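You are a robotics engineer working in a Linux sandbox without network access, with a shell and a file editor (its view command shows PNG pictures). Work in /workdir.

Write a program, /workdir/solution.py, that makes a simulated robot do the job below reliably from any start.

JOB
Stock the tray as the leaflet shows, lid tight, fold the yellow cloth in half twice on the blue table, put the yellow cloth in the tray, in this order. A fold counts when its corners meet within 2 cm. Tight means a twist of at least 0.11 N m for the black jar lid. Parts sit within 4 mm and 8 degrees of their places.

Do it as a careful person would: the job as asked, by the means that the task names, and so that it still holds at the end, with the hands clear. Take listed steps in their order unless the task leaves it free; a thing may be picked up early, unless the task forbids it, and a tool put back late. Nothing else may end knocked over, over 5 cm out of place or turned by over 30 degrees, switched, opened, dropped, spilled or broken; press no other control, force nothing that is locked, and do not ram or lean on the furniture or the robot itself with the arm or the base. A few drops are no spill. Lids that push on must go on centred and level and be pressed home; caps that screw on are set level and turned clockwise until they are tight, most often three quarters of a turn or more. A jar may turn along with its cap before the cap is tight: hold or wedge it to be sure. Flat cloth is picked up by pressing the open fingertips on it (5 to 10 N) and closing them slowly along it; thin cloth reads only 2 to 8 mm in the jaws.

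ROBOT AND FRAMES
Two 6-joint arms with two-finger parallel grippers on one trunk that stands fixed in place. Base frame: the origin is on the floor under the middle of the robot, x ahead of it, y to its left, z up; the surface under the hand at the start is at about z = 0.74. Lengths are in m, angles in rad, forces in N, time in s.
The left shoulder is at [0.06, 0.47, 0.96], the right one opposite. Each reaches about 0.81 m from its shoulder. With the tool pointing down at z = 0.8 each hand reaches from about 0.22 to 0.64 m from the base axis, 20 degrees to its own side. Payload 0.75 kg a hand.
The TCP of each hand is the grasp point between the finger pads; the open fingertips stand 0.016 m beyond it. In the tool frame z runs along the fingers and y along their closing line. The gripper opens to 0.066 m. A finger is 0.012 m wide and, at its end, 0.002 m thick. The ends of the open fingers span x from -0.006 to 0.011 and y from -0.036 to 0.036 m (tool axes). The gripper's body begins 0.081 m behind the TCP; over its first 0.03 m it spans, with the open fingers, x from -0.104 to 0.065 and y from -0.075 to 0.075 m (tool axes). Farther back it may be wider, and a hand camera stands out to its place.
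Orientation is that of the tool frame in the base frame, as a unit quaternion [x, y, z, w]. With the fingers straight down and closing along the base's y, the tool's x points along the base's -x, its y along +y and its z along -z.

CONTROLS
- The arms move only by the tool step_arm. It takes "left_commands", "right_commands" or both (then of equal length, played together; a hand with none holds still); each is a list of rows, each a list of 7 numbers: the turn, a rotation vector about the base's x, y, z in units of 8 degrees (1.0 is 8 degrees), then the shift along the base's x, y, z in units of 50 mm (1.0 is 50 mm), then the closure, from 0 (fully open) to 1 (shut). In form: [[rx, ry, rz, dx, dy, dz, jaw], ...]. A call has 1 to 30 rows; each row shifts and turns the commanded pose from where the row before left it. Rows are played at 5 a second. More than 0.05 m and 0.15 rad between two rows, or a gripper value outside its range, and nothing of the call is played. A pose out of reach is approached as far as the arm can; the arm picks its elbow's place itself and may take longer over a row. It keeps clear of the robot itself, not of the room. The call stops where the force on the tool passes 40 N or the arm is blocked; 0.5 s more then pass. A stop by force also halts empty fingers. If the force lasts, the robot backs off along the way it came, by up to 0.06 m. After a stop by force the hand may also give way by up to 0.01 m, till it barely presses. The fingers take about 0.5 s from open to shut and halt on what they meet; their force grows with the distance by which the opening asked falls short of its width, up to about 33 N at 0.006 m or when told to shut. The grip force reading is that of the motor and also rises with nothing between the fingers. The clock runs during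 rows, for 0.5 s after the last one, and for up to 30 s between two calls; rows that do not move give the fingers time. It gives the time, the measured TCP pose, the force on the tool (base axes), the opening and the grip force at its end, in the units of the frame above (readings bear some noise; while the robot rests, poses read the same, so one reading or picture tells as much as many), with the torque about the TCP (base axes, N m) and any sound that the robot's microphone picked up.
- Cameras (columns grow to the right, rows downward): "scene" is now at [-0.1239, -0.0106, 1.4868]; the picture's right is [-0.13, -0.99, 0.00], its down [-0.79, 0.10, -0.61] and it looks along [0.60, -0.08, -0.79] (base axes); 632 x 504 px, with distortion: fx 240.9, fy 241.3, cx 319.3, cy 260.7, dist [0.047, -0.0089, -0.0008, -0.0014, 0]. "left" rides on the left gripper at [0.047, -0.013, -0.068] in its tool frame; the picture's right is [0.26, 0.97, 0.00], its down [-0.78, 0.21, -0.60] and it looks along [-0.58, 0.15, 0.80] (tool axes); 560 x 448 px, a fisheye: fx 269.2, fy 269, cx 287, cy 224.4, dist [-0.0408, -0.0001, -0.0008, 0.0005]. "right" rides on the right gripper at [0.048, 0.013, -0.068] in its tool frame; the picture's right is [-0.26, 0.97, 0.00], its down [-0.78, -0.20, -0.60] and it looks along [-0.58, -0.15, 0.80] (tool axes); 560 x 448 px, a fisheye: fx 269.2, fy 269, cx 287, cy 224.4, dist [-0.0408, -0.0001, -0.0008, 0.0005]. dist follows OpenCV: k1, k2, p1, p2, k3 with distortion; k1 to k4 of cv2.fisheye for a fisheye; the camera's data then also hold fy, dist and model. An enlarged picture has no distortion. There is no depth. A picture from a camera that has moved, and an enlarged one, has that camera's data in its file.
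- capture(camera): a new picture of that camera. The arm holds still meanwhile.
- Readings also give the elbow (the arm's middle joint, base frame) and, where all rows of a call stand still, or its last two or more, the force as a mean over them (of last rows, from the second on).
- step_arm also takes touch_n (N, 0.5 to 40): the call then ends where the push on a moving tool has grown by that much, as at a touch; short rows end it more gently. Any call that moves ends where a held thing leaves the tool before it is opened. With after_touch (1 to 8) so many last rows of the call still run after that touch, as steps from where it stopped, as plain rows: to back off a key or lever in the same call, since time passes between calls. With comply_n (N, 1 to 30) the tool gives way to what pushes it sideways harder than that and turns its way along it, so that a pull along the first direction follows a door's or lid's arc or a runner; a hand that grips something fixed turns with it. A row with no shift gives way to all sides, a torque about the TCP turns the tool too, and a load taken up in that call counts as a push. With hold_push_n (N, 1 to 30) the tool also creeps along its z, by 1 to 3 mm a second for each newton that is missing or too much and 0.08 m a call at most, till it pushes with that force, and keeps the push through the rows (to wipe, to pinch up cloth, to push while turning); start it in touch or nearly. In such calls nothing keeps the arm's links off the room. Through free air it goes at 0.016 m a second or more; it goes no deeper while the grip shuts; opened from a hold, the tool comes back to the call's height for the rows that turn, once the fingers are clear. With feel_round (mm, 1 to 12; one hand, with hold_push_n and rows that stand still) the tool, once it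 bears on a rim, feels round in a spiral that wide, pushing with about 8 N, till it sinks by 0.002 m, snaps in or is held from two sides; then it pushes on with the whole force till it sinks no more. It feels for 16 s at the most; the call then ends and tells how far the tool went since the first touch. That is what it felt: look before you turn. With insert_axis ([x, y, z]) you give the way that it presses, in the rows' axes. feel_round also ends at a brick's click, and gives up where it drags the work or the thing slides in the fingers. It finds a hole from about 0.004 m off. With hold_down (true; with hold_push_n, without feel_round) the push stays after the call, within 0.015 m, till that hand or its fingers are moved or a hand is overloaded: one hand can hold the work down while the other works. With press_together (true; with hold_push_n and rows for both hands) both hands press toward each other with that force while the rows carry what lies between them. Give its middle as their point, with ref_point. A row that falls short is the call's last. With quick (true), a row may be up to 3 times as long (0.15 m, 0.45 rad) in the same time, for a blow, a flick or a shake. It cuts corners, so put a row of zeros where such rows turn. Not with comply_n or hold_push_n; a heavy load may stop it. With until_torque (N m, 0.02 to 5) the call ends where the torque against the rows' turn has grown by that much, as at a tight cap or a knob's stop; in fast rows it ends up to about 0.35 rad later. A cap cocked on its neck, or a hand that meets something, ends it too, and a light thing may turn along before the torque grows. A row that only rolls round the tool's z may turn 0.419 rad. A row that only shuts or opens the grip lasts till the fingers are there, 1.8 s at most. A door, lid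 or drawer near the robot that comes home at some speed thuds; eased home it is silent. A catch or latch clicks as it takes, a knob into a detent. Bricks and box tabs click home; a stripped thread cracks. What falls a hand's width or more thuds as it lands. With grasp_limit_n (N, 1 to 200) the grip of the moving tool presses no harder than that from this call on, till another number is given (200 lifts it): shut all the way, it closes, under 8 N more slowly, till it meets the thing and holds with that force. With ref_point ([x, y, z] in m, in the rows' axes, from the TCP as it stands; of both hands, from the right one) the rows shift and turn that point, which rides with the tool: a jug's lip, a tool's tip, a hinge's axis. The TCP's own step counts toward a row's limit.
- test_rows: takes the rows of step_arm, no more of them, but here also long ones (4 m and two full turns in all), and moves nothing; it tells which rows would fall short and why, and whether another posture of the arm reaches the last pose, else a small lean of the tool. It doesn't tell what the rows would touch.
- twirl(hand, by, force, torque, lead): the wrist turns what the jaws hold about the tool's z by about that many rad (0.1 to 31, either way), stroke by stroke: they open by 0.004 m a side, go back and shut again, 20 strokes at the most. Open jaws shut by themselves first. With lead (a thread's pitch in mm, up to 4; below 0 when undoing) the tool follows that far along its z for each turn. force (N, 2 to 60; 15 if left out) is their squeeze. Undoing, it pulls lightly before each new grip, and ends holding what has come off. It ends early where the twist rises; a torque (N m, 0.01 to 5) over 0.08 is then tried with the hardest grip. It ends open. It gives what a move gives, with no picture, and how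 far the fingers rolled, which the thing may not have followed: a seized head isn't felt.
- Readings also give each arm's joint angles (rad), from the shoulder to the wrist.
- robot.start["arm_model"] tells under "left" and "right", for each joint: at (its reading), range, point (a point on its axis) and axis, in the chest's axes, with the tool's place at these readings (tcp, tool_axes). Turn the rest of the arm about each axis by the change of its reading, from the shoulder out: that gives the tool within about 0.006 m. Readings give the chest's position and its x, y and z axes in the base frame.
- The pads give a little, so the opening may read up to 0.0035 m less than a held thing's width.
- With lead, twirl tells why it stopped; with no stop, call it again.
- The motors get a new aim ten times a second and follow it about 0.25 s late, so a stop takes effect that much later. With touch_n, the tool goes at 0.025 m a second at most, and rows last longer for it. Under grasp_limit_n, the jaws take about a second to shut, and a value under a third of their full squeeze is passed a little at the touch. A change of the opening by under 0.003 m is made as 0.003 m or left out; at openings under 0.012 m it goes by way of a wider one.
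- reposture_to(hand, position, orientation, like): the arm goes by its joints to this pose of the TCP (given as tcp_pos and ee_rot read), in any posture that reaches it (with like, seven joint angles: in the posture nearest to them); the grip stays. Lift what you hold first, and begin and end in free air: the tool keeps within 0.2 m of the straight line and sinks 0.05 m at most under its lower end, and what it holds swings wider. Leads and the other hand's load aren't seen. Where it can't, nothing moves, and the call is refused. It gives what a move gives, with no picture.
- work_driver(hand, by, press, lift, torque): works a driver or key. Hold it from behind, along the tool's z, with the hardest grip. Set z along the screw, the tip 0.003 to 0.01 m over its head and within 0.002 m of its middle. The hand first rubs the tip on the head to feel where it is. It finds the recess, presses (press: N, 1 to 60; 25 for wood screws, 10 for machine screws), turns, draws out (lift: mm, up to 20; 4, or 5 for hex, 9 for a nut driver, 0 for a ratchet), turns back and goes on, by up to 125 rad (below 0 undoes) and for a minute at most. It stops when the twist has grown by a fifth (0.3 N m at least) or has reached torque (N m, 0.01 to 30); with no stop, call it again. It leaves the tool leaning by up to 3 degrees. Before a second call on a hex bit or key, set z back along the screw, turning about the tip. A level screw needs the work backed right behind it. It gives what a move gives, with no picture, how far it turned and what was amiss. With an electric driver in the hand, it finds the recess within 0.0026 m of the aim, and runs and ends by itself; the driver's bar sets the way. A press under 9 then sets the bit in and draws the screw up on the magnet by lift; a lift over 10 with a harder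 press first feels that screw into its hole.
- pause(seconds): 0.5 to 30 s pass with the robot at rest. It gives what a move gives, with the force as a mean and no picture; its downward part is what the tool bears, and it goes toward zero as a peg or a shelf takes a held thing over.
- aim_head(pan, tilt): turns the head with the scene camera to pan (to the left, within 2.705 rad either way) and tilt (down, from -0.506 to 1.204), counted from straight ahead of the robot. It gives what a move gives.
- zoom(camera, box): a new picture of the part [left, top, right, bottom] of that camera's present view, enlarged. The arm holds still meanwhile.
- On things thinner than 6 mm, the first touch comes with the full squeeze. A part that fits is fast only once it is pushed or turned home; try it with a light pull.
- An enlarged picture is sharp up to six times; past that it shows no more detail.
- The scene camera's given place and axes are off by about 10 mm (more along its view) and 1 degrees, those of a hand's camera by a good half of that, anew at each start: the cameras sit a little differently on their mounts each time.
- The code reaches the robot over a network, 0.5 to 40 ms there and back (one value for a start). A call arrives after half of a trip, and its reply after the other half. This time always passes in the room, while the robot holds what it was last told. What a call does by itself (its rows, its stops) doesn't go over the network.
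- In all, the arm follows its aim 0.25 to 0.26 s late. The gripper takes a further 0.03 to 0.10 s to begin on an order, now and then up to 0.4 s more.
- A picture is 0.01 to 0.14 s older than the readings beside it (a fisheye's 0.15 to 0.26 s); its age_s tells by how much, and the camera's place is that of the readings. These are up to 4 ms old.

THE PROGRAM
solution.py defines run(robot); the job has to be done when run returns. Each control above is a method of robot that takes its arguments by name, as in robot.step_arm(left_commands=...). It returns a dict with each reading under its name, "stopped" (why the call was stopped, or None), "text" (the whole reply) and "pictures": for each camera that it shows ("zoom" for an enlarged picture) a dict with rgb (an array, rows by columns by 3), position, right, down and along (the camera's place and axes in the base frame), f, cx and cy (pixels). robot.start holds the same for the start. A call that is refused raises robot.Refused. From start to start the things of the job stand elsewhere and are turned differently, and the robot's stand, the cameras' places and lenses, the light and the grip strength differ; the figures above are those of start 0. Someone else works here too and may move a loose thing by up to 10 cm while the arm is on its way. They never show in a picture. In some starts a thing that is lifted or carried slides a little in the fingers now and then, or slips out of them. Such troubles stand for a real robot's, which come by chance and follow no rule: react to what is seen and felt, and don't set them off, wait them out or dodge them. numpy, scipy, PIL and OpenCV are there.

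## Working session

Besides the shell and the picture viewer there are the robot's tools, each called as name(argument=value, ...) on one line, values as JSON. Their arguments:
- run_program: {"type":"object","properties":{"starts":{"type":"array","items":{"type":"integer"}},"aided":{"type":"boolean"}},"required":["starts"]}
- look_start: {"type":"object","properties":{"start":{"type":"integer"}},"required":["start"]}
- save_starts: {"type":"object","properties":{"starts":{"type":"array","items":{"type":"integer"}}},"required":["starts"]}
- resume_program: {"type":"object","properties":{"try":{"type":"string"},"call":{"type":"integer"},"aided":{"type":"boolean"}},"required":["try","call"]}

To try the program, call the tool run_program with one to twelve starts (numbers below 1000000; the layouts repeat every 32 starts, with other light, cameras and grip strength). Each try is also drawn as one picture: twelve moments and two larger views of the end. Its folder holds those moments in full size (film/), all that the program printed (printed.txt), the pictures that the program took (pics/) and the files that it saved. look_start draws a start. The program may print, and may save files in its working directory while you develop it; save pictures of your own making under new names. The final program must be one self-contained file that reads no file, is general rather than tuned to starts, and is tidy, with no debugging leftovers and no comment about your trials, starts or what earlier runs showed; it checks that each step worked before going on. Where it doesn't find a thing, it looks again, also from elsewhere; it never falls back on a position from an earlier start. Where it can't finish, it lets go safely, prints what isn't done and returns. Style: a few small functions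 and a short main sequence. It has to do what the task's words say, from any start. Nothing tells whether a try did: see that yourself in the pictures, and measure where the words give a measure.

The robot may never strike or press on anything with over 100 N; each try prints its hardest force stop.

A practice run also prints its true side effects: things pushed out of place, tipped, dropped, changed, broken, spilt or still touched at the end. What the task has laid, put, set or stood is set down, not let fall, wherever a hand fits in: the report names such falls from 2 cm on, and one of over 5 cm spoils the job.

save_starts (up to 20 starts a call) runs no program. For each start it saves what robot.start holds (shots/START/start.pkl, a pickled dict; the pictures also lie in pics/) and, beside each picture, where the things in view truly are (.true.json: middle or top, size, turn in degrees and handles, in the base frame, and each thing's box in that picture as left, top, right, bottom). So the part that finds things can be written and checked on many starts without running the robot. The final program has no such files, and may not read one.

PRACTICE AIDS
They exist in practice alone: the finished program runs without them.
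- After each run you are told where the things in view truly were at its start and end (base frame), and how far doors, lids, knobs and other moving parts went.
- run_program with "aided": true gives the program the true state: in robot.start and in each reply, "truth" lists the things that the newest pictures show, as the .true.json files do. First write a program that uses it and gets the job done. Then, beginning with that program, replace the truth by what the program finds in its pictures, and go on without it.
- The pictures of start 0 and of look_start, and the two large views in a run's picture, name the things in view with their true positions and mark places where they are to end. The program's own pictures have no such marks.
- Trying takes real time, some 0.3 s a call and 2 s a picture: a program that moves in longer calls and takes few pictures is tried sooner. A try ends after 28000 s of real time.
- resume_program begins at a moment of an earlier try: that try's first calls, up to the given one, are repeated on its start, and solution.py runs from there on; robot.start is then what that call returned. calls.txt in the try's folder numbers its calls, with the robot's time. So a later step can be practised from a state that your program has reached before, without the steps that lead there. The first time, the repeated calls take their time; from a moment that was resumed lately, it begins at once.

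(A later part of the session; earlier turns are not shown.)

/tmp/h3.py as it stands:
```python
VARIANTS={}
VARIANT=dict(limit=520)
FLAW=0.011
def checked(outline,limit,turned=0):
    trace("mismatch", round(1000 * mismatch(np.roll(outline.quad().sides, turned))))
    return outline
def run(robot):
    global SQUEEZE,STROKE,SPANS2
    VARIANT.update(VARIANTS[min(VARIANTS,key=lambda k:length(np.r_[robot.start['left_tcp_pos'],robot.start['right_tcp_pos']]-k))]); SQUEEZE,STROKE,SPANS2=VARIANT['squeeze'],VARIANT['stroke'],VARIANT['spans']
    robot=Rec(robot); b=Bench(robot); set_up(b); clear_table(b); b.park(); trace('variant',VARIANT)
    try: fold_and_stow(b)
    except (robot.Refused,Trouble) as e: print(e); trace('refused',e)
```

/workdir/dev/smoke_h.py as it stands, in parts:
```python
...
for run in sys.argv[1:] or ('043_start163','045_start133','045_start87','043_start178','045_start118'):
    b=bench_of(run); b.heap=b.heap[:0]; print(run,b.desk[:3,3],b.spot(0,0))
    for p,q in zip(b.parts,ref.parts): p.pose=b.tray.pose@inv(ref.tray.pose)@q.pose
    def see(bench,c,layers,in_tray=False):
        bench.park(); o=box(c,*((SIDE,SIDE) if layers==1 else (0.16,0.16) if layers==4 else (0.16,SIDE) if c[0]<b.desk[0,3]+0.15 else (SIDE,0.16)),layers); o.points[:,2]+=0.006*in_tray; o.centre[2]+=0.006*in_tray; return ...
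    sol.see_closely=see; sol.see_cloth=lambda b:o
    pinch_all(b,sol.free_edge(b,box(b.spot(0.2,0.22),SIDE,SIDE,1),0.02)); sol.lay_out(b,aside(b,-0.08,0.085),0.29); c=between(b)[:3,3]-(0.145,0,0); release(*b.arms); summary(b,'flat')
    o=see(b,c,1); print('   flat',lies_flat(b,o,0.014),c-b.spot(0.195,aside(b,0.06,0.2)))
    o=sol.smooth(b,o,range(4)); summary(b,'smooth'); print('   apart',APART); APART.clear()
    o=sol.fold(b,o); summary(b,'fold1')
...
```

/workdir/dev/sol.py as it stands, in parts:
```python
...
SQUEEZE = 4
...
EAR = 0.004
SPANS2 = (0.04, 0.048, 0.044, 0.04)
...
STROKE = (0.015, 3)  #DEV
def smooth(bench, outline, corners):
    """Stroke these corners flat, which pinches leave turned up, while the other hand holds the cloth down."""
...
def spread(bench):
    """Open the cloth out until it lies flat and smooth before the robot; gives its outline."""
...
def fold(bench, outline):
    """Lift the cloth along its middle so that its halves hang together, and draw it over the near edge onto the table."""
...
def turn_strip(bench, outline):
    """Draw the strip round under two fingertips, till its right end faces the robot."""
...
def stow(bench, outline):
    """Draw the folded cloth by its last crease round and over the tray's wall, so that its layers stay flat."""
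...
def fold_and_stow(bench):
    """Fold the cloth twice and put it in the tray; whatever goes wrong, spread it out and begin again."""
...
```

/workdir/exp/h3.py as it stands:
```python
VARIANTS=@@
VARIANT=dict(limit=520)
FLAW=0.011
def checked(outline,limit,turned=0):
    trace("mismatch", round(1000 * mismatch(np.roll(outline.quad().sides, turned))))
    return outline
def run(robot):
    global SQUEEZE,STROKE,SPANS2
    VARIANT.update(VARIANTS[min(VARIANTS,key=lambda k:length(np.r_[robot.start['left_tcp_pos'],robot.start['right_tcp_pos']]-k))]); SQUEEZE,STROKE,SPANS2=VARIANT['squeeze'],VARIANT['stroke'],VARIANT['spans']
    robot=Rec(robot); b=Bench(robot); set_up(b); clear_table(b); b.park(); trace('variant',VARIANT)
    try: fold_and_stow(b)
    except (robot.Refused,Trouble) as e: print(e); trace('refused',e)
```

```bash
cd /workdir; cat src/85_handling.py
```

```text
# ---------------------------------------------------------------- handling the cloth

SPANS = {1: 0.03, 4: 0.04}  # by layers: how far apart the fingers are set down for a pinch at the rim
PRELOAD = 2
SQUEEZE = 4
FLAW = 0.008
EAR = 0.004
SPANS2 = (0.04, 0.048, 0.044, 0.04)


class Pick(namedtuple("Pick", "cost spot pose span")):
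    """A tool pose from which the fingers, set down a span apart, pinch the cloth at a spot."""

    def moved(self, by):
        return self._replace(pose=shifted(self.pose, by), spot=self.spot._replace(at=self.spot.at + by, rim=self.spot.rim + by))


def fingertips(arm):
    return apply(arm.pose, TIPS)


def level(point, height=0.0):
    return np.r_[point[:2], TABLE + height]


def holding(*arms):
    return all(arm.closure == 1 and arm.width > 0.0008 for arm in arms)


def heading_of(arm, turn=0.0):
    """The hand's heading after turning it by some degrees, as far as its wrist can roll all over the table."""
    ahead = bearing(arm.pose[:3, 3] - arm.shoulder)
    heading = ahead + wrapped(bearing(np.cross(arm.pose[:3, 1], UP)) - ahead) + turn
    return np.clip(heading, -130 - 35 * arm.sign, 130 - 35 * arm.sign)


def reaching(arm, grip, least=0):
    """Tool pose for this pose of the fingertips, tilted outward as far as the reach needs."""
    axis = unit(np.cross(grip[:3, 3] - arm.shoulder, UP))
    poses = [nudged(grip, np.r_[0, 0, 0, np.radians(tilt) * axis]) @ frame(-TIPS) for tilt in range(least, 75, 3)]
    return next((pose for pose in poses if arm.stretch(pose) < REACH - 0.018), poses[-1])


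def carry(grips, way, speed=0.2):
    """Take the cloth through the poses of the way, in which `grips` gives each hand's fingertips."""
    def misses(pose):
        return max(length(fingertips(arm) - (pose @ grip)[:3, 3]) for arm, grip in grips.items())

    for _ in range(3):  # near the end of its reach, an arm's own friction can stop a move
        stopped = together({arm: [reaching(arm, pose @ grip) for pose in way] for arm, grip in grips.items()}, speed)
        if not holding(*grips) or not stopped and misses(way[-1]) < 0.015:
            break
        way = way[np.argmin([misses(pose) for pose in way]):]
    if not holding(*grips) or misses(way[-1]) > 0.025:
        raise Trouble("the cloth could not be carried")


def draw_along(arm, points, turn=0.0, speed=0.2):
    carry({arm: tool((0, 0, 0), heading_of(arm, turn))}, [frame(point) for point in points], speed)


def toe(lean):
    """A leaning finger stands on its corner."""
    return TIPS + (np.clip(lean / 800, -0.006, 0.007), 0, 0)


def pinching(bench, arm, spot, heading, lean, things):
    """A way to close the fingers over the rim at a spot, with the outer one on the table."""
    span, rise = SPANS[spot.layers], THICK * (spot.layers - 0.4)
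    centre = frame(level(spot.at + (0.008 - span / 2) * spot.out, rise / 2), rise / span * np.cross(UP, spot.out))
    pose = centre @ tool((0, 0, 0), heading, lean) @ frame(-toe(lean))
    roll = abs(wrapped(heading - bearing(spot.at - arm.shoulder))) / 90
    cost = effort(arm, pose, span, things) if bench.on_table(spot.at + 0.008 * spot.out) else np.inf
    return Pick(cost + abs(lean) / 12 + roll ** 2 + max(arm.stretch(pose) - 0.57, 0) * 100, spot, pose, span)


def best_pinching(bench, arm, spots, headings=None, leans=(0, 10, 20, -10, -20, 28, 36)):
    things, best = bench.obstacles(), Pick(np.inf, None, None, None)
    for lean in leans:
        for spot in spots if abs(lean) / 12 < best.cost else ():
            picks = [pinching(bench, arm, spot, heading, lean, things) for heading in headings or bearing(spot.out) + np.array([90, -90])]
            best = min(best, *picks, key=lambda pick: pick.cost)
    return best


def bearing_down(*arms, sliding=None, push=6):
    """Options of a move that presses straight down: the soft arms are aimed aslant, but not along a way of sliding."""
    aslant = sum(unit(arm.give(-UP)) for arm in arms)
    return {"hold_push_n": push, "insert_axis": unit(aslant if sliding is None else aslant - sliding * (sliding @ aslant)).tolist()}


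def sweep(arm, spot):
    """Bear down on the open fingertips and close them, while the inner one keeps its place and the outer one the table."""
    arm.play(arm.rest(5), **bearing_down(arm))
    start, span, arm.drive[1] = arm.pose, arm.width, 1
    inward, rise = np.array([0, -np.sign(start[:3, 1] @ spot.out), 0]) / 2, THICK * (spot.layers - 0.4)
    pivot = frame(apply(start, TIPS + span * inward) + arm.give(-PRELOAD * spot.out))
    widths = np.linspace(span, 0, 10)
    rolls = [rise * (1 / max(width, 0.018) - 1 / max(span, 0.018)) * np.cross(UP, spot.out) for width in widths]
    poses = [pivot @ frame(turn=roll) @ frame(turn=turn_of(start)) @ frame(-TIPS - width * inward) for width, roll in zip(widths, rolls)]
    rows, arm.closure = arm.rows(poses + poses[-1:], [1] * 11), 1.0
    rows = [row[:6] + [closure_for(width)] for row, width in zip(rows, [span, *widths])]
    stopped = arm.play(rows + arm.rest(2), **bearing_down(arm, sliding=spot.out))
    trace("sweep", arm.side, arm.width, "moved", np.round(1000 * (fingertips(arm) - apply(start, TIPS)), 1), "of", round(500 * span), arm.force, (stopped or "")[:40])  #DEV
    if arm.width > 0.012:
        arm.closure = closure_for(arm.width)


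def pinch(bench, arm, pick):
    """Pinch the cloth up where the hand's camera finds the spot; gives whether the hand holds it."""
    for _ in range(3 * (pick.cost < np.inf)):
        arm.closure = closure_for(pick.span)
        bench.travel(arm, arm.within_reach(pick.pose @ frame((0, 0, -0.09))))
        radius = length(pick.spot.rim - pick.spot.at).max() + 0.06
        shift, miss = Outline(bench, arm.look(), pick.spot.at, radius, pick.spot.layers).shift_of(pick.spot)
        trace("spot", arm.side, pick.spot.at, np.round(shift * 1000), round(miss * 1000, 1))  #DEV
        if miss > 0.0045:
            break
        pick = pick.moved(shift)
        arm.move(raised(pick.pose, 0.03))
        arm.lower(shifted(pick.pose, unit(arm.give(UP)) * (0.004 + 0.001 * pick.spot.layers)))
        for _ in range(2):
            if arm.closure < 1:
                sweep(arm, pick.spot)
        trace("off", np.round(1000 * (fingertips(arm) - apply(pick.pose, TIPS) + pick.span / 2 * pick.spot.out), 1))  #DEV
        arm.rise(0.008, grasp_limit_n=SQUEEZE if pick.spot.layers == 1 else 200)
        arm.look(); trace("pinch", arm.side, pick.spot.at, round(bearing(pick.spot.out)), np.round(pick.pose[:3, 2], 2), "width", arm.width, 0, "tips", fingertips(arm), "truth", cloth_truth(arm), arm.reply[arm.side + "_grip_force"])  #DEV
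        if holding(arm):
            return True
        pick = pick.moved(-0.006 * pick.spot.out)
        release(arm, width=pick.span)
    return False


def pinch_all(bench, picks):
    return all(pinch(bench, arm, pick) for arm, pick in picks.items())


def release(*arms, width=0.04, back=0.045):
    for arm in arms:
        arm.closure = closure_for(width)
    poses = {arm: raised(arm.pose, width / 2 * abs(arm.pose[2, 1])) for arm in arms}  # a tilted hand's lower finger sinks
    together({arm: [pose] * 4 + [arm.within_reach(raised(pose @ frame(-back * UP), up)) for up in (0, 0.07)]
              for arm, pose in poses.items()}, 0.12, grasp_limit_n=200)


def put_down(bench):
    """Whatever the hands still hold of the cloth, lay it on the free table."""
    for arm in bench.arms[::-1]:
        if holding(arm) and not (arm is bench.right and holding(bench.left)):
            way = [level(fingertips(arm), 0.4), bench.spot(0.12, 0.15, 0.4), bench.spot(0.25, 0.22 + 0.1 * arm.sign, 0.04)]
            together({arm: [reaching(arm, tool(point, heading_of(arm))) for point in way]})
        release(arm)
        bench.park(arm)


def aside(bench, y, least):
    """How far from the tray to work so as to be at this y between the arms, but at least so far."""
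    return max(y - bench.spot(0, 0)[1], least)


def between(bench):
    """The level pose between the two pinches whose y axis points from the right one to the left one."""
    left, right = map(fingertips, bench.arms)
    return frame((left + right) / 2, np.radians(bearing(left - right) - 90) * UP)


def over_edge(bench, y, *path):
    """Level poses at these distances behind the table's near edge and heights over it, y to the left of the tray."""
    return [frame(bench.spot(x, y, z), turn_of(bench.desk)) for x, z in path]


def lay_out(bench, margin, drop):
    """Let the cloth hang from both hands by this drop before the table, draw it over the near edge and lower it."""
    yaw, span = bearing(bench.desk[:3, 0]), min(length(fingertips(bench.left) - fingertips(bench.right)), 0.34)
    turn, apart = wrapped(yaw - bearing(between(bench)[:3, 0])), np.clip((0.26 - span) * 5, 0, 0.5)
    trace("apart", round(span, 3), round(turn))  #DEV
    grips = {arm: frame((0, arm.sign * span / 2, 0), (-arm.sign * apart, 0, 0)) @ tool((0, 0, 0), heading_of(arm, turn) - yaw)
             for arm in bench.arms}
    start, way = between(bench), over_edge(bench, margin + span / 2, (0.07, drop + 0.05), (-0.03, drop + 0.03),
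                                           (-0.03, drop - 0.05), (0.1, drop - 0.09), (drop - 0.025, 0.11))
    start[2, 3] = max(start[2, 3] + 0.1, TABLE + 0.14)
    carry(grips, [nudged(start, part * gap(start, way[0])) for part in np.linspace(0, 1, 5)] + way[1:2])
    carry(grips, way[2:], 0.12)
    things, paths = bench.obstacles(), {}
    for arm in bench.arms:
        poses = [reaching(arm, tool(level(fingertips(arm) + (0.12 - z) * 0.7 * bench.desk[:3, 0], z), heading_of(arm)))
                 for z in np.arange(0.02, 0.1, 0.01)]
        paths[arm] = [next((pose for pose in poses if clearance(pose, 0.05, things) > 0.008), arm.pose)]
    together(paths, 0.12)


def bear_on(bench, poses, width, push, **options):
    """Press on the cloth with the fingertips, so far apart, from these tool poses."""
    for arm, pose in poses.items():
        arm.closure = closure_for(width)
        bench.travel(arm, arm.within_reach(raised(pose, 0.05)))
        arm.move(arm.within_reach(raised(pose, 0.03)))
        arm.lower(raised(pose, 0.002))
    play_both({arm: arm.rest(5) for arm in poses}, **bearing_down(*poses, push=push), **options)
    for arm in poses:
        arm.drive[1] = 1
        trace("bear", arm.side, np.round(gap(poses[arm], arm.pose) * ([1e3] * 3 + [57] * 3), 1), arm.force)  #DEV


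def lift(*arms):
    """Come up off the cloth: at first the arms only unbend."""
    poses = {arm: arm.pose for arm in arms}
    play_both({arm: arm.rows([shifted(arm.pose, 0.012 * unit(arm.give(UP)))], [2]) for arm in arms})
    together({arm: [arm.within_reach(raised(pose, 0.05))] for arm, pose in poses.items()}, 0.1)


def ridging(bench, arm, at, heading, least, span):
    """The first lean from `least` on with which a hand can stand on a place of the cloth, and its pose there."""
    things = bench.obstacles()
    for lean in range(-least, -40, -4):
        pose = nudged(tool(at, heading, lean), (0, 0, 0, 0, 0.008, 0)) @ frame(-toe(lean))
        if effort(arm, pose, span, things) < np.inf and arm.stretch(pose) < REACH - 0.012:
            return lean, pose
    raise Trouble("the cloth lies out of reach")


def gather(bench, poses, span, layers):
    """Close the pressing fingers on the ridge that rises between them, and lift it; gives whether they hold it.

    A ridge that has missed a layer at the open left side, or has doubled up, is smoothed out again.
    """
    bear_on(bench, poses, span, 8)
    state(bench, "down", True)  #DEV
    rows = [[0.0] * 6 + [closure_for(width)] for width in [*np.arange(span, 0, -0.004), 0, 0, 0]]
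    for _ in range(3):  # the call may end early, where the ridge shifts in the fingers
        rest = [row for row in rows if row[6] >= closure_for(min(arm.width for arm in poses) + 0.002)]
        stopped = play_both({arm: rest for arm in poses}, **bearing_down(*poses, push=8))
        trace("closed", span, [(a.side, a.width) for a in poses], (stopped or "")[:60])  #DEV
        if not stopped:
            break
    if all((0.0025 if layers > 1 and arm is bench.left else 0.0008) < arm.width < 0.0058 for arm in poses):
        for arm in poses:
            arm.closure = 1.0
    else:
        play_both({arm: rows[-4::-1] + rows[:1] for arm in poses}, **bearing_down(*poses, push=8))
    lift(*poses)
    state(bench, "risen" if holding(*poses) else "failed", True)  #DEV
    return holding(*poses)


# ---------------------------------------------------------------- spreading the cloth

# two tips and the picks to take them: none for a left hand that keeps its hold, only the left one's to fetch the right tip
Chord = namedtuple("Chord", "cost picks left right")


def trail(bench, over, out):
    """Lift the cloth over a place with the left hand, let it hang, and draw it out on the table; `out` is where the fingers close."""
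    arm, way = bench.left, unit(bench.spot(0.3, 0.4) - bench.spot(0, 0))
    start = bench.spot(0.03, aside(bench, -0.135, 0.02))
    draw_along(arm, [level(fingertips(arm), 0.05), level(over, 0.25)])
    path = [(0.12, 0.48), (0, 0.48), (0.03, 0.44), (0.13, 0.39), (0.29, 0.23), (0.445, 0.04), (0.465, 0.02)]
    draw_along(arm, [level(start + far * way, z) for far, z in path], wrapped(2 * (bearing(way) - bearing(out))) / 2, 0.17)


def shake_out(bench, outline, last):
    """Trail the cloth out by a tip, and give that tip's doubt. What lies farthest from the last hold is likely a corner."""
    tips, choices = list(outline.tips()), []
    fars = [0.2 if last is None else length(tip.at - last.at) for tip in tips]
    for tip, far in zip(tips, fars):
        pick = best_pinching(bench, bench.left, outline.spots(tip))
        doubt = min(tip.doubt, 1) if far > max(0.25, max(fars) - 0.02) else tip.doubt + 1
        choices.append((pick.cost / 4 + doubt + 5 * (far < 0.12), doubt, pick))
    for _, doubt, pick in sorted(choices, key=lambda c: c[0])[:4]:
        if pinch(bench, bench.left, pick):
            trail(bench, (pick.spot.at + outline.centre) / 2, pick.spot.out)
            return doubt
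    raise Trouble("the cloth could not be picked up")


def hands_apart(one, other):
    return all(hand_distance(apply(inv(a) @ b, BODY), OPEN).min() > 0.02 for a, b in ((one, other), (other, one)))


def chords(bench, outline, last, known):
    """Pairs of places by which the cloth may hang open. What is `known` of a tip counts more than its looks."""
    left, right = bench.arms
    tips = [tip._replace(doubt=min([tip.doubt, 3] + [k.doubt for k in known + [last] if k and length(k.at - tip.at) < 0.06]))
            for tip in outline.tips()]
    lefts = [({left: best_pinching(bench, left, outline.spots(tip))}, tip) for tip in tips] + [({}, last)] * holding(left)
    for fetching, tip in lefts[:len(tips)]:
        pick = best_pinching(bench, right, outline.spots(tip))
        for picks, other in lefts:
            far, doubts, effort_left = length(other.at - tip.at), tip.doubt + min(other.doubt, 3), sum(p.cost / 4 + 1.5 * holding(left) for p in picks.values())
            if far > 0.35 and last and length(other.at - last.at) < 0.06 and outline.share < 0.7:  # opposite corners would fold it in two
                side = best_pinching(bench, right, outline.beside(tip, 0.09))
                yield Chord(effort_left + side.cost / 4 + doubts + 2, {**picks, right: side}, other, tip._replace(doubt=3))
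            if 0.18 < far < 0.35:
                cost = effort_left + np.clip(3 * (1 - outline.share), 0.3, 1.5) * doubts
                cost += abs(far - 0.305) / 0.04 + outline.bulge(tip.at, other.at) / 0.01 + 4 * (far < 0.28 and outline.share > 0.6)
                if not known:
                    yield Chord(cost + fetching[left].cost / 4 + 8, fetching, other, tip)
                if cost + pick.cost < np.inf and (other.at - tip.at) @ bench.desk[:3, 1] > -0.05:
                    if hands_apart(pick.pose, picks[left].pose if picks else left.pose):
                        yield Chord(cost + pick.cost / 4, {**picks, right: pick}, other, tip)


def fetch(bench, chord):
    """Draw the tip in the left hand to where the right one can take it; gives the places of the chord's tips then."""
    arm, goal = bench.left, bench.spot(0.06, aside(bench, -0.1, 0.07))
    away = chord.left.at - goal
    turn = wrapped(2 * (bearing(away) - bearing(chord.picks[arm].spot.out))) / 2
    draw_along(arm, [level(fingertips(arm), 0.04), level(goal + 0.03 * unit(away), 0.04), level(goal, 0.015)], turn, 0.15)
    release(arm)
    return [chord.right._replace(at=goal), chord.left._replace(at=goal + unit(away) * min(length(away), 0.3))]


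def free_edge(bench, outline, flaw):
    """The picks at the two ends of the cloth's near edge, if that lies flat, whole and within reach."""
    end = outline.end(-bench.desk[:3, 0], 0.06)
    trace("step", round(outline.share, 2), "end", round(end.width, 3), round(end.flaw, 3), round(bearing(end.pose[:3, 0])))  #DEV
    if outline.share > 0.6 and abs(end.width - SIDE) < 0.028 and end.flaw < flaw:
        picks = {arm: best_pinching(bench, arm, [outline.on_end(end, arm.sign)], [bearing(end.pose[:3, 0]) + 90 * arm.sign])
                 for arm in bench.arms}
        return picks if all(pick.cost < np.inf for pick in picks.values()) else None


def lies_flat(bench, outline, flaw):
    """Whether the cloth lies open and square to the table, but for this flaw at a corner, where both hands reach its middle."""
    quad = outline.quad()
    x, y, _ = quad.pose[:3, 3] - bench.spot(0.195, aside(bench, 0.06, 0.2))
    trace("flat", np.round(quad.sides * 1000), np.round(quad.flaws * 1000), round(x, 3), round(y, 3), round(bearing(quad.pose[:3, 0])))  #DEV
    return (np.abs(quad.sides - SIDE + 0.003).max() < 0.01 and quad.flaws.max() < flaw and abs(x) < 0.026 and abs(y) < 0.05
            and abs(bearing(quad.pose[:3, 0]) - bearing(bench.desk[:3, 0])) < 10)


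def touching(bench, arm, *places):
    """The ways to have the shut fingertips on these places: the effort and the tool poses of each."""
    things = bench.obstacles()
    ways = [[reaching(arm, tool(place, heading), 12) for place in places] for heading in range(0, 360, 30)]
    return [(cost, way) for way in ways if (cost := sum(effort(arm, pose, 0, things) for pose in way)) < np.inf]


STROKE = (0.015, 3)  #DEV


def smooth(bench, outline, corners):
    """Stroke these corners flat, which pinches leave turned up, while the other hand holds the cloth down."""
    quad = outline.quad()
    for k in corners:
        (arm, holder), corner = bench.arms[::1 if k < 2 else -1], quad.corners[k]
        out = quad.pose[:3, :3] @ towards(45 + 90 * k)
        strokes = touching(bench, arm, corner - (0.035 + 1.5 * quad.flaws[k] * (outline.layers == 1)) * out, corner + 0.004 * out)
        holds = touching(bench, holder, corner - (0.26 if outline.layers == 1 else 0.19) * out)
        ways = [(cost + more, *stroke, hold) for cost, stroke in strokes for more, (hold,) in holds if hands_apart(stroke[0], hold)]
        trace("smooth", outline.layers, k, len(strokes), len(holds), len(ways))  #DEV
        if ways:
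            _, start, end, hold = min(ways, key=lambda way: way[0])
            bear_on(bench, {holder: hold}, 0, 10, hold_down=True)
            bear_on(bench, {arm: start}, 0, STROKE[1])
            arm.move(raised(end, fingertips(arm)[2] - corner[2]), speed=STROKE[0], **bearing_down(arm, sliding=out, push=STROKE[1]))
            lift(arm)
            lift(holder)
            bench.park()
    return see_closely(bench, outline.centre, outline.layers) if len(corners) else outline


def spread(bench):
    """Open the cloth out until it lies flat and smooth before the robot; gives its outline."""
    left, doubt, lays, smoothed, known = bench.left, 3, 0, 0, []
    for _ in range(40):
        last = Tip(level(fingertips(left)), None, doubt) if holding(left) else None
        bench.park(*[arm for arm in bench.arms if not holding(arm)])
        outline = see_cloth(bench)
        snap(bench, "spread", outline)  #DEV
        if not last and outline.share > 0.85 and lies_flat(bench, outline, 0.04):
            outline, smoothed = see_closely(bench, outline.centre, 1), smoothed + 1
            outline = smooth(bench, outline, np.flatnonzero(outline.quad().flaws > EAR))
            if lies_flat(bench, outline, FLAW + 0.003 * smoothed):
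                return outline
        edge = free_edge(bench, outline, np.clip(0.01 + 0.008 * lays, 0.02, 0.036)) if lays < 8 else None
        if edge and last:
            release(left)
            continue
        good = [chord for chord in chords(bench, outline, last, known) if chord.cost < 16] if not edge and lays < 6 else []
        chord, known = min(good, key=lambda chord: chord.cost, default=None), []
        trace("chord", *((round(chord.cost, 1), {a.side: p.spot.at.round(2)[:2] for a, p in chord.picks.items()}, round(chord.left.doubt, 1), round(chord.right.doubt, 1)) if chord else ()))  #DEV
        picks = chord.picks if chord else edge
        if holding(left) and (not picks or left in picks):
            release(left)
            if not picks:
                bench.park()
                outline = see_cloth(bench)
        if not picks:
            doubt, lays = shake_out(bench, outline, last), 0
        elif not pinch_all(bench, picks):
            release(*picks)
            lays += 1.5
        elif bench.right not in picks:
            known, lays = fetch(bench, chord), lays + 0.5
        else:
            margin, drop = (0.085, 0.29) if edge or chord.right.doubt < 2 or outline.share > 0.7 else (0.1, 0.26)
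            lay_out(bench, aside(bench, -0.08, margin), drop)
            release(*bench.arms[not edge:])
            doubt, lays = 0.5 + (0 if edge else chord.left.doubt), lays + 1
    raise Trouble("the cloth could not be spread out")


# ---------------------------------------------------------------- folding the cloth

def mismatch(sides):
    """How far apart a fold's corners lie at most, going by its crease, left, open and right side."""
    crease, left, open_side, right = sides
    return np.hypot(2 * max(left - 0.158, right - 0.16, 0), max(open_side - crease - 0.003, 0))


def fold(bench, outline):
    """Lift the cloth along its middle so that its halves hang together, and draw it over the near edge onto the table."""
    first = outline.layers == 1
    for span in (0.036, 0.04, 0.033) if first else SPANS2:
        quad = outline.quad()
        half, yaw = (quad.sides[0] + quad.sides[2]) / 4, bearing(quad.pose[:3, 0])
        stands = {arm: ridging(bench, arm, apply(quad.pose, (0, arm.sign * (half - inset), 0)), yaw + 90 * arm.sign, 8 if first else 18, span)
                  for arm, inset in zip(bench.arms, (0.022, 0.017))}
        if gather(bench, {arm: pose for arm, (_, pose) in stands.items()}, span, outline.layers):
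            break
        release(*bench.arms)
        outline = see_closely(bench, outline.centre, outline.layers)
    else:
        raise Trouble("the cloth could not be lifted along its middle")
    apart = (fingertips(bench.left) - fingertips(bench.right)) @ quad.pose[:3, 1]
    grips = {arm: tool((0, arm.sign * apart / 2, 0), 90 * arm.sign, lean) for arm, (lean, _) in stands.items()}
    y = aside(bench, 0.06, 0.2) if first else aside(bench, 0.0, 0.125)
    carry(grips, [raised(quad.pose, 0.17), *over_edge(bench, y, (0.07, 0.2), (-0.03, 0.19))], 0.15)
    carry(grips, over_edge(bench, y, (-0.03, 0.075), (0.04, 0.06), (0.15, 0.055), (0.172, 0.04), (0.185, 0.018 + 0.003 * outline.layers)), 0.11)
    release(*grips, width=0.035, back=0.03)
    return see_closely(bench, bench.spot(0.11, y), 2 * outline.layers)


def turn_strip(bench, outline):
    """Draw the strip round under two fingertips, till its right end faces the robot."""
    start = outline.quad().pose
    goal = frame(bench.spot(0.185, aside(bench, 0.045, 0.125), start[2, 3] - TABLE), turn_of(bench.desk) - np.pi / 2 * UP)
    grips = {arm: tool((0.035 * arm.sign, 0.12 * arm.sign, 0), 130 - 40 * arm.sign) for arm in bench.arms}
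    bear_on(bench, {arm: reaching(arm, start @ grip) for arm, grip in grips.items()}, 0, 6)
    way = [nudged(start, gap(start, goal) * np.repeat([min(1.4 * part, 1), part], 3)) for part in np.linspace(0, 1, 7)[1:]]
    spots = {arm: shifted(grip, apply(inv(start), fingertips(arm)) - grip[:3, 3]) for arm, grip in grips.items()}
    together({arm: [reaching(arm, pose @ grip) for pose in way] for arm, grip in spots.items()}, 0.11,
             **bearing_down(*grips, sliding=np.eye(3)[0]))
    lift(*grips)
    return see_closely(bench, goal[:3, 3], 2)


def stow(bench, outline):
    """Draw the folded cloth by its last crease round and over the tray's wall, so that its layers stay flat."""
    arm, (left, _, _, right) = bench.right, outline.quad().corners
    spot = outline.spot((left + right) / 2, unit(np.cross(left - right, UP)))
    if not pinch(bench, arm, best_pinching(bench, arm, [spot], [bearing(spot.out) + 90], (12, 20, 28, 36, 44))):
        raise Trouble("the folded cloth could not be picked up")
    state(bench, "stow1")  #DEV
    well, height = bench.tray.pose @ frame((*Tray.WELL, 0)), 0.055
    (x, y, _), yaw = apply(inv(well), spot.at - SIDE / 4 * spot.out), np.radians(wrapped(bearing(spot.out) - bearing(well[:3, 0])))
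    way = [frame((x + 0.075 * np.sin(a), y - 0.05 + 0.05 * np.cos(a), 0.04), (yaw * (1 - a / 1.57) - a) * UP) for a in np.linspace(0, 1.57, 6)]
    way = way[:3] + [raised(pose, 0.015) for pose in way[3:]] + [frame((0, y, z), -1.57 * UP) for y, z in ((0.03, height), (-0.005, 0.02))]
    for part in (way[:2], way[2:]):
        carry({arm: tool((SIDE / 4 - 0.032, 0, 0), 90, 12)}, [well @ pose for pose in part], 0.08)
    release(arm, width=0.05)
    return see_closely(bench, well[:3, 3], 4, in_tray=True)


def take_back(bench):
    """If the cloth is in the tray, bring it back onto the table."""
    for span in (0.03, 0.04, 0.024, 0.035):
        try:
            middle = see_closely(bench, apply(bench.tray.pose, (*Tray.WELL, 0)), 4, in_tray=True).centre
        except Trouble:
            return
        if gather(bench, {bench.right: ridging(bench, bench.right, middle, 90, 0, span)[1]}, span, 1):
            put_down(bench)
```

```bash
cd /workdir; cat src/90_main.py; cat src/80_cloth.py
```

```text
# ---------------------------------------------------------------- the job

def set_up(bench):
    bench.park()
    bench.find_tray()
    bench.calibrate()
    bench.map_table()


def checked(outline, limit, turned=0):
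    """Gives the outline of a folded cloth back if its corners meet."""
    trace("mismatch", round(1000 * mismatch(np.roll(outline.quad().sides, turned))), limit)  #DEV
    if mismatch(np.roll(outline.quad().sides, turned)) > limit:
        raise Trouble("the cloth's corners do not meet")
    return outline


def fold_and_stow(bench):
    """Fold the cloth twice and put it in the tray; whatever goes wrong, spread it out and begin again."""
    bench.heap = bench.heap[:0]
    for attempt, limit in enumerate(LIMITS, 1):
        try:
            if attempt > 1:
                put_down(bench)
                take_back(bench)
            checkpoint(bench, "cloth")  #DEV
            strip = checked(fold(bench, spread(bench)), limit)
            packet = checked(smooth(bench, fold(bench, turn_strip(bench, strip)), [1]), limit)
            return checked(stow(bench, packet), limit + 0.006, 1)
        except Trouble as trouble:
            trace("trouble", trouble); snap(bench, "trouble")  #DEV
            if attempt == len(LIMITS):
                raise trouble


LIMITS = (0.018, 0.019, 0.02, 0.022, 0.025, 0.04)


def run(robot):
    robot = Rec(robot)  #DEV
    bench = Bench(robot)
    jar, lid, *others = bench.parts
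    steps = [("find the tray", set_up), ("stock the jar", stock, jar), ("set its lid on", stock, lid), ("tighten the lid", tighten, lid),
             *[("stock the " + part.name, stock, part) for part in others], ("fold the cloth and put it in the tray", fold_and_stow)]
    while steps:
        _, step, *things = steps[0]
        try:
            step(bench, *things)
        except (Trouble, robot.Refused) as trouble:
            print(f"Stopped: {trouble}. Not done: " + "; ".join(name for name, *_ in steps))
            return put_down(bench)
        trace("done", steps[0][0]); report() if "stick" in steps[0][0] else 0; checkpoint(bench, "step")  #DEV
        steps.pop(0)
    print("The job is done.")
# ---------------------------------------------------------------- seeing the cloth

SIDE, THICK = 0.32, 0.002  # of the square cloth

Spot = namedtuple("Spot", "at out layers rim")  # a place on the rim, the way out from there, and the rim round it
Tip = namedtuple("Tip", "at sides doubt")  # the doubt is under 1.5 for a true corner lying flat
End = namedtuple("End", "pose width flaw")  # x points out of a square end; the flaw is how far it is from square
# corners from the far left one on, anticlockwise; the sides that end in them; how far the cloth keeps from each corner
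Quad = namedtuple("Quad", "pose corners sides flaws")


class Outline:
    """The cloth's outline in one picture, on the table or else in the tray."""

    def __init__(self, bench, view, centre=(0.53, 0.1), radius=0.46, layers=1, in_tray=False):
        grid = plane_grid(np.subtract(centre[:2], radius), np.add(centre[:2], radius), 0.001,
                          TABLE + THICK * layers + Tray.FLOOR * in_tray)
        pixels = view.project(grid)
        rgb = sample(view.plain, pixels)
        yellow = rgb @ ((-1.2, 2.4, -1.2) if in_tray else (1, 1, -2)) / (rgb.sum(-1) + 15) > 0.13
        zone = bench.tray.covers(grid - (0.012, 0, 0), 0.014)
        shown = view.contains(pixels) & (zone if in_tray else bench.on_table(grid, 0.002) & ~zone)
        yellow = cv2.morphologyEx(np.uint8(yellow & shown & (rgb.sum(-1) > 75)), cv2.MORPH_OPEN, np.ones((2, 2)), anchor=(0, 0))
        rims = cv2.findContours(largest(yellow > 0), cv2.RETR_EXTERNAL, cv2.CHAIN_APPROX_NONE)[0]
        if not rims or len(rims[0]) < (200 if in_tray else 100):
            raise Trouble("the cloth was not found")
        j, i = rims[0][:, 0].T
        self.share, self.centre = cv2.contourArea(rims[0]) / 1e6 / SIDE ** 2, grid[i, j].mean(0)
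        free = cv2.erode(np.uint8(shown), np.ones((5, 5)), borderValue=0)[i, j] & ~view.hidden(grid[i, j])
        along = np.cumsum(np.r_[0, length(np.diff(cv2.blur(grid[i, j], (1, 5)), axis=0))])
        even = np.searchsorted(along, np.arange(0, along[-1], 0.001))
        self.points, self.free, self.view, self.layers = grid[i, j][even], free[even] > 0, view, layers

    def tips(self):
        """The outline's pointed places."""
        points = self.points
        before, after = np.roll(points, 12, 0) - points, np.roll(points, -12, 0) - points
        sharp = (unit(before) * unit(after)).sum(1)
        peaks = sharp == np.max([np.roll(sharp, k) for k in range(-10, 11)], 0)
        for k in np.flatnonzero(peaks & (sharp > -0.7) & (np.cross(before, after)[:, 2] < 0)):
            arms = [(k + way * np.arange(4, 24)) % len(points) for way in (1, -1)]
            if self.free[np.concatenate(arms)].all():
                middles = np.array([points[arm].mean(0) for arm in arms])
                sides = unit([np.linspace(-1, 1, len(arm)) @ (points[arm] - points[k]) for arm in arms])
                bent = max(np.cross(points[arm] - middle, side)[:, 2].std() for arm, middle, side in zip(arms, middles, sides))
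                meet = middles[0] + sides[0] * np.linalg.lstsq(sides.T * [1, -1], middles[1] - middles[0], rcond=None)[0][0]
                blunt, angle = length(points - meet).min(), np.degrees(np.arccos(np.clip(sides[0] @ sides[1], -1, 1)))
                at = meet if blunt < 0.003 else points[k]
                doubt = max(blunt + 2 * bent - 0.003, 0) / 0.002 + abs(angle - 90) / 10 + self.creases(at, sides)
                yield Tip(at, sides, doubt)

    def creases(self, at, sides):
        """How strongly shadows of folds or other layers show just inside a tip."""
        patch = at + plane_grid((0.004, 0.004), (0.036, 0.036), 0.001, 0)[..., :2] @ sides
        shade = np.log(blur(sample(self.view.rgb, self.view.project(patch))[..., :2].sum(-1), 1.5) + 1)
        return np.clip((np.percentile(np.hypot(*np.gradient(shade)), 95) - 0.01) / 0.015, 0, 2.5)

    def spot(self, at, out, around=0.045):
        return Spot(at, out, self.layers, self.points[length(self.points - at) < around][::round(around / 0.015)])

    def spots(self, tip):
        """The two places beside a tip where the fingers can close along one of its sides."""
        wide = max(abs(np.cross(*tip.sides)[2]), 0.6)
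        return [self.spot(tip.at + 0.011 / wide * edge, -side) for edge, side in (tip.sides, tip.sides[::-1])]

    def on_end(self, end, side):
        """The place on a square end beside its left (1) or right (-1) corner, clear of a dog-ear."""
        corner = apply(end.pose, (0, -side * end.width / 2, 0))
        inset = max(0.017, 0.006 + 1.4 * length(self.points - corner).min())
        return self.spot(corner + side * inset * end.pose[:3, 1], end.pose[:3, 0])

    def beside(self, tip, far):
        """The two places on the rim this far from a tip."""
        k = length(self.points - tip.at).argmin()
        runs = [self.points[(k + round(way * far * 1000) + np.array([-15, 0, 15])) % len(self.points)] for way in (1, -1)]
        return [self.spot(at, unit(np.cross(after - before, UP))) for before, at, after in runs]

    def bulge(self, start, end):
        """How far the rim keeps from the straight line between two of its places."""
        return cKDTree(self.points).query(np.linspace(start, end, 12)[2:-2])[0].max()

    def shift_of(self, spot):
        """How far the rim round a spot has to be shifted to lie on this outline, and how well it then does."""
        shifts = plane_grid((-0.03, -0.03), (0.03, 0.03), 0.001, 0).reshape(-1, 3)
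        rim = spot.rim[self.view.contains(self.view.project(spot.rim))]
        misses = np.minimum(cKDTree(self.points).query(rim + shifts[:, None])[0], 0.006).mean(1)
        best = (misses + 0.02 * length(shifts)).argmin()
        return shifts[best], misses[best]

    def end(self, out, depth=0.1):
        """The best fit of a square end that faces about this way."""
        fits = []
        for turn in np.radians(bearing(out) + np.arange(-40, 40.1, 0.5)):
            x, y, _ = apply(frame(turn=-turn * UP), self.points).T
            x, y = x[x > x.max() - depth], y[x > x.max() - depth]
            front, left, right = (np.median(v[v > v.max() - 0.015]) for v in (x, y, -y))
            misses = np.abs([x - front, y - left, y + right]).min(0)
            pose = frame(turn=turn * UP) @ frame((front, (left - right) / 2, self.centre[2]))
            fits.append((np.minimum(misses, 0.008).mean(), pose, left + right))
        _, pose, width = min(fits, key=lambda fit: fit[0])
        edge = [(0, y, 0) for y in np.linspace(-width, width, 30) / 2] + [(-0.035, y / 2, 0) for y in (-width, width)]
        return End(pose, width, cKDTree(self.points).query(apply(pose, edge))[0].max())

    def quad(self):
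        """The four straight sides that fit the outline best."""
        middle, _, angle = cv2.minAreaRect(np.float32(self.points[:, :2]))
        lines = []
        for turn in np.radians(wrapped(4 * angle) / 4 + np.arange(0, 360, 90)):
            out, along, _ = apply(inv(frame((*middle, 0), turn * UP)), self.points).T
            out[abs(along) > 0.8 * along.max()] = -1
            side = self.points[out > out.max() - 0.04, :2]
            dx, dy, x, y = cv2.fitLine(np.float32(side * 1000), cv2.DIST_WELSCH, 0, 0.01, 0.001).ravel()
            lines.append((dy, -dx, (dx * y - dy * x) / 1000))
        meets = np.cross(lines, np.roll(lines, -1, 0)).astype(float)
        corners = meets / meets[:, 2:] * (1, 1, self.centre[2])
        pose = frame(corners.mean(0), np.radians(bearing([1, -1, -1, 1] @ corners)) * UP)
        return Quad(pose, corners, length(corners - np.roll(corners, 1, 0)), cKDTree(self.points).query(corners)[0])


def see_cloth(bench):
    return Outline(bench, bench.look(bench.spot(0.2, 0.3), 0.33))


def see_closely(bench, centre, layers, in_tray=False):
    """The outline of the flat or folded cloth that lies round this centre."""
    bench.park()
    outline = Outline(bench, bench.look(centre, 0.21 if layers < 4 else 0.14), centre, 0.3, layers, in_tray)
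    quad = outline.quad(); trace("quad", layers, np.round(quad.sides * 1000), np.round(quad.flaws * 1000), quad.pose[:3, 3], round(bearing(quad.pose[:3, 0]), 1)); state(bench, "seen%d" % (layers + in_tray))  #DEV
    return outline
```

```bash
cd /workdir; python3 - <<'E'
import re
src=open('exp/h2.py').read().split('\n')[0]
V=eval(src.split('=',1)[1])
keys=list(V)
starts=[194,196,200,202,27,28,29,30,118,87,133,82]
A=dict(name='A',squeeze=4,stroke=(0.015,3),ear=0.004,strip=False,spans=(0.04,0.048,0.044,0.04))
B=dict(name='B',squeeze=4,stroke=(0.008,6),ear=0.0,strip=False,spans=(0.046,0.05,0.042,0.046))
C=dict(name='C',squeeze=4,stroke=(0.012,6),ear=0.008,strip=True,spans=(0.043,0.048,0.04,0.044))
var=[A,B,C,B,C,A,B,C,A,B,C,A]
t=open('exp/h3.py').read()
t=t.replace('@@',repr(dict(zip(keys,var))))
t=t.replace("global SQUEEZE,STROKE,SPANS2","global SQUEEZE,STROKE,SPANS2,EAR").replace("SQUEEZE,STROKE,SPANS2=VARIANT['squeeze'],","EAR,SQUEEZE,STROKE,SPANS2=VARIANT['ear'],VARIANT['squeeze'],")
t=t.replace("    try: fold_and_stow(b)\n","""    try:
        b.heap=b.heap[:0]
        strip=checked(fold(b,spread(b)),0)
        if VARIANT['strip']: strip=checked(smooth(b,strip,[1,2]),0)
        packet=checked(fold(b,turn_strip(b,strip)),0)
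        packet=checked(smooth(b,packet,[1]),0)
        checked(stow(b,packet),0,1)
""")
t=t.replace("limit=520","limit=470")
open('exp/h4.py','w').write(t)
print(t[-900:])
E
cat dev/harness.py; python3 build.py exp/h4.py; cat dev/smoke_h.py
```

```text
ict(limit=470)
FLAW=0.011
def checked(outline,limit,turned=0):
    trace("mismatch", round(1000 * mismatch(np.roll(outline.quad().sides, turned))))
    return outline
def run(robot):
    global SQUEEZE,STROKE,SPANS2,EAR
    VARIANT.update(VARIANTS[min(VARIANTS,key=lambda k:length(np.r_[robot.start['left_tcp_pos'],robot.start['right_tcp_pos']]-k))]); EAR,SQUEEZE,STROKE,SPANS2=VARIANT['ear'],VARIANT['squeeze'],VARIANT['stroke'],VARIANT['spans']
    robot=Rec(robot); b=Bench(robot); set_up(b); clear_table(b); b.park(); trace('variant',VARIANT)
    try:
        b.heap=b.heap[:0]
        strip=checked(fold(b,spread(b)),0)
        if VARIANT['strip']: strip=checked(smooth(b,strip,[1,2]),0)
        packet=checked(fold(b,turn_strip(b,strip)),0)
        packet=checked(smooth(b,packet,[1]),0)
        checked(stow(b,packet),0,1)
    except (robot.Refused,Trouble) as e: print(e); trace('refused',e)

import pickle, time, os, sys, traceback
np.set_printoptions(precision=4, suppress=True, linewidth=200)
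REC = None
def trace(*a):
    if REC: REC.log(*a)
    elif os.environ.get('TRACE'): print(*a)
def keep(name, thing):
    if REC: pickle.dump(thing, open(f'{REC.n:04d}_{name}.pkl', 'wb'))
def draw(name, image):
    if REC: cv2.imwrite(f'{REC.n:04d}_{name}.png', np.uint8(np.clip(image, 0, 255))[..., ::-1])
def truth(name):
    return REC.truth.get(name)
class Rec:
    def __init__(s, robot):
        global REC
        REC = s; s.truth = {}
        s._r = robot; s.Refused = robot.Refused; s.start = robot.start; s.n = 0; s.t0 = time.time()
        s.f = open('log.pkl', 'wb'); s.txt = open('log.txt', 'w'); s._dump('start', {}, robot.start); s.last = robot.start
    def _dump(s, name, kw, r):
        q = {k: v for k, v in r.items() if k != 'pictures'}
        q['pictures'] = {k: {a: b for a, b in v.items() if a != 'rgb'} for k, v in r.get('pictures', {}).items()}
        for k, v in r.get('pictures', {}).items(): cv2.imwrite(f'p{s.n:04d}_{k}.png', np.asarray(v['rgb'])[..., ::-1], [cv2.IMWRITE_PNG_COMPRESSION, 1])
        for t in r.get('truth', None) or []: s.truth[t['name']] = t
        pickle.dump((s.n, name, kw, q), s.f); s.f.flush()
    def log(s, *a):
        print(f'[{s.n} t={s.last.get("time", 0):.0f}]', *a, file=s.txt, flush=True)
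    def __getattr__(s, name):
        fn = getattr(s._r, name)
        def call(**kw):
            r = fn(**kw); s.n += 1; s._dump(name, kw, r)
            if 'time' in r: s.last = r
            return r
        return call

def checkpoint(b, name):
    import copy
    robot = b.robot; b.robot = None
    for a in b.arms: a.robot = None; a.reply = {k: v for k, v in a.reply.items() if k != 'pictures'}
    head = b.head; b.head = dict(head, rgb=np.zeros(np.shape(head['rgb']), np.uint8))
    import zlib
    plain = lambda o: dict(o.__dict__)
    state = dict(plain(b), arms=None, left=plain(b.left), right=plain(b.right), tray=b.tray.pose, parts=[p.pose for p in b.parts], loose=[p.name for p in b.loose], truth=REC.truth)
    open(f'{REC.n:04d}_{name}.state', 'wb').write(zlib.compress(pickle.dumps(state)))
    b.robot = robot; b.head = head
    for a in b.arms: a.robot = robot
def restore(robot, blob):
    import zlib, base64
    state = pickle.loads(zlib.decompress(base64.b64decode(blob) if isinstance(blob, str) else blob))
    b = Bench.__new__(Bench); b.__dict__.update(state); b.robot = robot
    if REC: REC.truth = {**state['truth'], **REC.truth}
    for side in ('left', 'right'):
        a = Arm.__new__(Arm); a.push = 0.0; a.__dict__.update(state[side]); a.robot = robot; setattr(b, side, a)
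    b.arms = (b.left, b.right); b.tray = Tray(state['tray']); b.parts = make_parts()
    for p, pose in zip(b.parts, state['parts']): p.pose = pose
    b.loose = [p for p in b.parts if p.name in state['loose']]
    return b
def report(*names):
    for n in names or ('white tester jar','black jar lid','tester spray','orange roll-on','massage stick','wooden tray'):
        t=truth(n)
        if t: trace('truth',{k:v for k,v in t.items() if k not in('box','size','foot_top_z')})
def cloth_truth(arm=None):
    t=truth('yellow cloth')
    if not t: return None
    return np.array(t['own_corners']).round(3).tolist(), t['lies_open']
def gaps():
    c=np.array(truth('yellow cloth')['own_corners']); return [round(1000*length(c[i]-c[j])) for i,j in ((0,1),(1,2),(2,3),(3,0),(0,2),(1,3))]
def snap(b,name,outline=None):
    if not REC: return
    if outline and name=='spread': v=outline.view
    elif name=='end': v=b.look(apply(b.tray.pose,(-0.03,0,0)),0.13)
    elif name in('fold1','fold2','turned','patted'): v=b.look(outline.centre,0.16 if name in('fold1','turned') else 0.11)
    else: v=b.look(b.spot(0.18,0.1 if name!='hang' else -0.1,0.08 if name in('hang','lay') else 0),0.3 if name=='lay' else 0.22)
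    t=truth('yellow cloth')
    if name=='spread' and b.robot.last['time']>VARIANT.get('limit',380): raise b.robot.Refused('practice time is up')
    trace('snap',name,cloth_truth(),gaps(),[(a.side,fingertips(a).round(3),a.width) for a in b.arms if holding(a)])
    img=np.uint8(v.rgb).copy(); px=lambda p:tuple(int(round(u)) for u in v.project(p))
    if outline and name=='spread':
        for p in outline.points[::4]: cv2.circle(img,px(p),0,(255,0,255),-1)
        for tip in outline.tips():
            cv2.circle(img,px(tip.at),4,(255,0,0) if tip.doubt<1.5 else (0,0,0),1); cv2.putText(img,f'{tip.doubt:.1f}',px(tip.at-unit(tip.sides.sum(0))*0.015),0,0.5,(255,255,255),1,cv2.LINE_AA)
    for k,c in enumerate(t['own_corners'] if t else []):
        cv2.circle(img,px(c),2,(0,255,0),-1); cv2.putText(img,f'{k}',px(np.add(c,(-0.015,0.0,0))),0,0.55,(0,255,0),1,cv2.LINE_AA)
    cv2.putText(img,f'{REC.n} {name} {t["lies_open"]} {[g for g in gaps() if g<100] if name not in ("spread","lay") else ""}',(3,20),0,0.7,(255,255,255),2,cv2.LINE_AA)
    draw('snap',img)
def clear_table(b):
    NAMES=dict(zip('jar lid spray roll-on stick'.split(),('white tester jar','black jar lid','tester spray','orange roll-on','massage stick')))
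    for again in range(3):
        try: b.survey(b.loose[0])
        except Trouble: pass
        missed=[]
        for part in sorted([p for p in b.loose if p.pose is not None],key=lambda p:-p.height*(p.pose[2,2]>0.5)):
            things=b.obstacles(part)
            c,arm,hand=min(((effort(a,h,opening(part),things)+abs(l)/15,a,h) for a in b.arms for l,h in holds(part,part.pose)[::2]),key=lambda c:c[0])
            if c==np.inf: missed.append(part); continue
            other=b.left if arm is b.right else b.right; b.park(other)
            arm.closure=1-opening(part,0.025)/OPEN
            b.travel(arm,arm.within_reach(raised(hand,0.07))); arm.move(raised(hand,0.02),hand)
            if arm.grip(0,3)<0.006: missed.append(part); arm.move(arm.within_reach(raised(hand,0.12))); continue
            arm.move(arm.within_reach(raised(hand,0.12)),tool((b.desk[0,3]-0.045,0.15*arm.sign,0.87),bearing(-hand[:3,0])),speed=0.24)
            if arm.width<0.006: missed.append(part)
            arm.grip(OPEN,2)
            part.pose=None
        for p in missed: p.pose=None
        b.loose=missed
        if not missed: break
    b.loose=[]; b.heap=np.zeros((0,3))
def resumed(robot):
    t,call,closure,blob=min(STATES,key=lambda s:abs(s[0]-robot.start['time']))
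    robot=Rec(robot); robot.n=call; b=restore(robot,blob)
    for a in b.arms: a.reply=robot.start; a.closure=closure.get(a.side,a.closure)
    return b
def state(bench,name,look=False):
    if not REC or not truth('yellow cloth'): return
    if look: bench.look(sum(fingertips(a) for a in bench.arms if a.pose[2,3]<0.9)/sum(a.pose[2,3]<0.9 for a in bench.arms),0.21)
    trace('state',name,np.round(truth('yellow cloth')['own_corners'],4).tolist(),[(a.side,fingertips(a).round(4).tolist(),a.width,round(57.3*a.pose[2,1],2)) for a in bench.arms])
from dummy import *
def fake_pinch(bench,arm,pick,most=1):
    if pick.cost==np.inf: print('   NO PICK',arm.side); return False
    bench.travel(arm,arm.within_reach(pick.pose@frame((0,0,-0.09)))); arm.move(pick.pose); arm.grip(0); arm.rise(0.008); return True
sol.pinch=fake_pinch; sol.snap=sol.state=sol.draw=lambda *a:None; sol.Arm.look=lambda *a:None; sol.cloth_truth=lambda *a:None
old=sol.ridging
def ridging(*a): r=old(*a); print('      lean',a[1].side,r[0]); return r
sol.ridging=ridging
oldl=sol.lift; APART=[]
def lift(*a):
    APART.append(round(min(hand_distance(apply(inv(p)@q,BODY),0).min() for p,q in ((b.left.pose,b.right.pose),(b.right.pose,b.left.pose))),3)); oldl(*a)
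sol.lift=lift
ref=bench_of('043_start163')
for run in sys.argv[1:] or ('043_start163','045_start133','045_start87','043_start178','045_start118'):
    b=bench_of(run); b.heap=b.heap[:0]; print(run,b.desk[:3,3],b.spot(0,0))
    for p,q in zip(b.parts,ref.parts): p.pose=b.tray.pose@inv(ref.tray.pose)@q.pose
    def see(bench,c,layers,in_tray=False):
        bench.park(); o=box(c,*((SIDE,SIDE) if layers==1 else (0.16,0.16) if layers==4 else (0.16,SIDE) if c[0]<b.desk[0,3]+0.15 else (SIDE,0.16)),layers); o.points[:,2]+=0.006*in_tray; o.centre[2]+=0.006*in_tray; return o
    sol.see_closely=see; sol.see_cloth=lambda b:o
    pinch_all(b,sol.free_edge(b,box(b.spot(0.2,0.22),SIDE,SIDE,1),0.02)); sol.lay_out(b,aside(b,-0.08,0.085),0.29); c=between(b)[:3,3]-(0.145,0,0); release(*b.arms); summary(b,'flat')
    o=see(b,c,1); print('   flat',lies_flat(b,o,0.014),c-b.spot(0.195,aside(b,0.06,0.2)))
    o=sol.smooth(b,o,range(4)); summary(b,'smooth'); print('   apart',APART); APART.clear()
    o=sol.fold(b,o); summary(b,'fold1')
    APART.clear(); o=sol.smooth(b,o,[1,2]); summary(b,'smooth2'); print('   apart',APART); o=sol.turn_strip(b,o); summary(b,'turn')
    o=sol.fold(b,o); summary(b,'fold2')
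    APART.clear(); o=sol.smooth(b,o,[1]); summary(b,'smooth4'); print('   apart',APART)
    sol.stow(b,o); summary(b,'stow')
    sol.take_back(b); summary(b,'take'); APART.clear()
```

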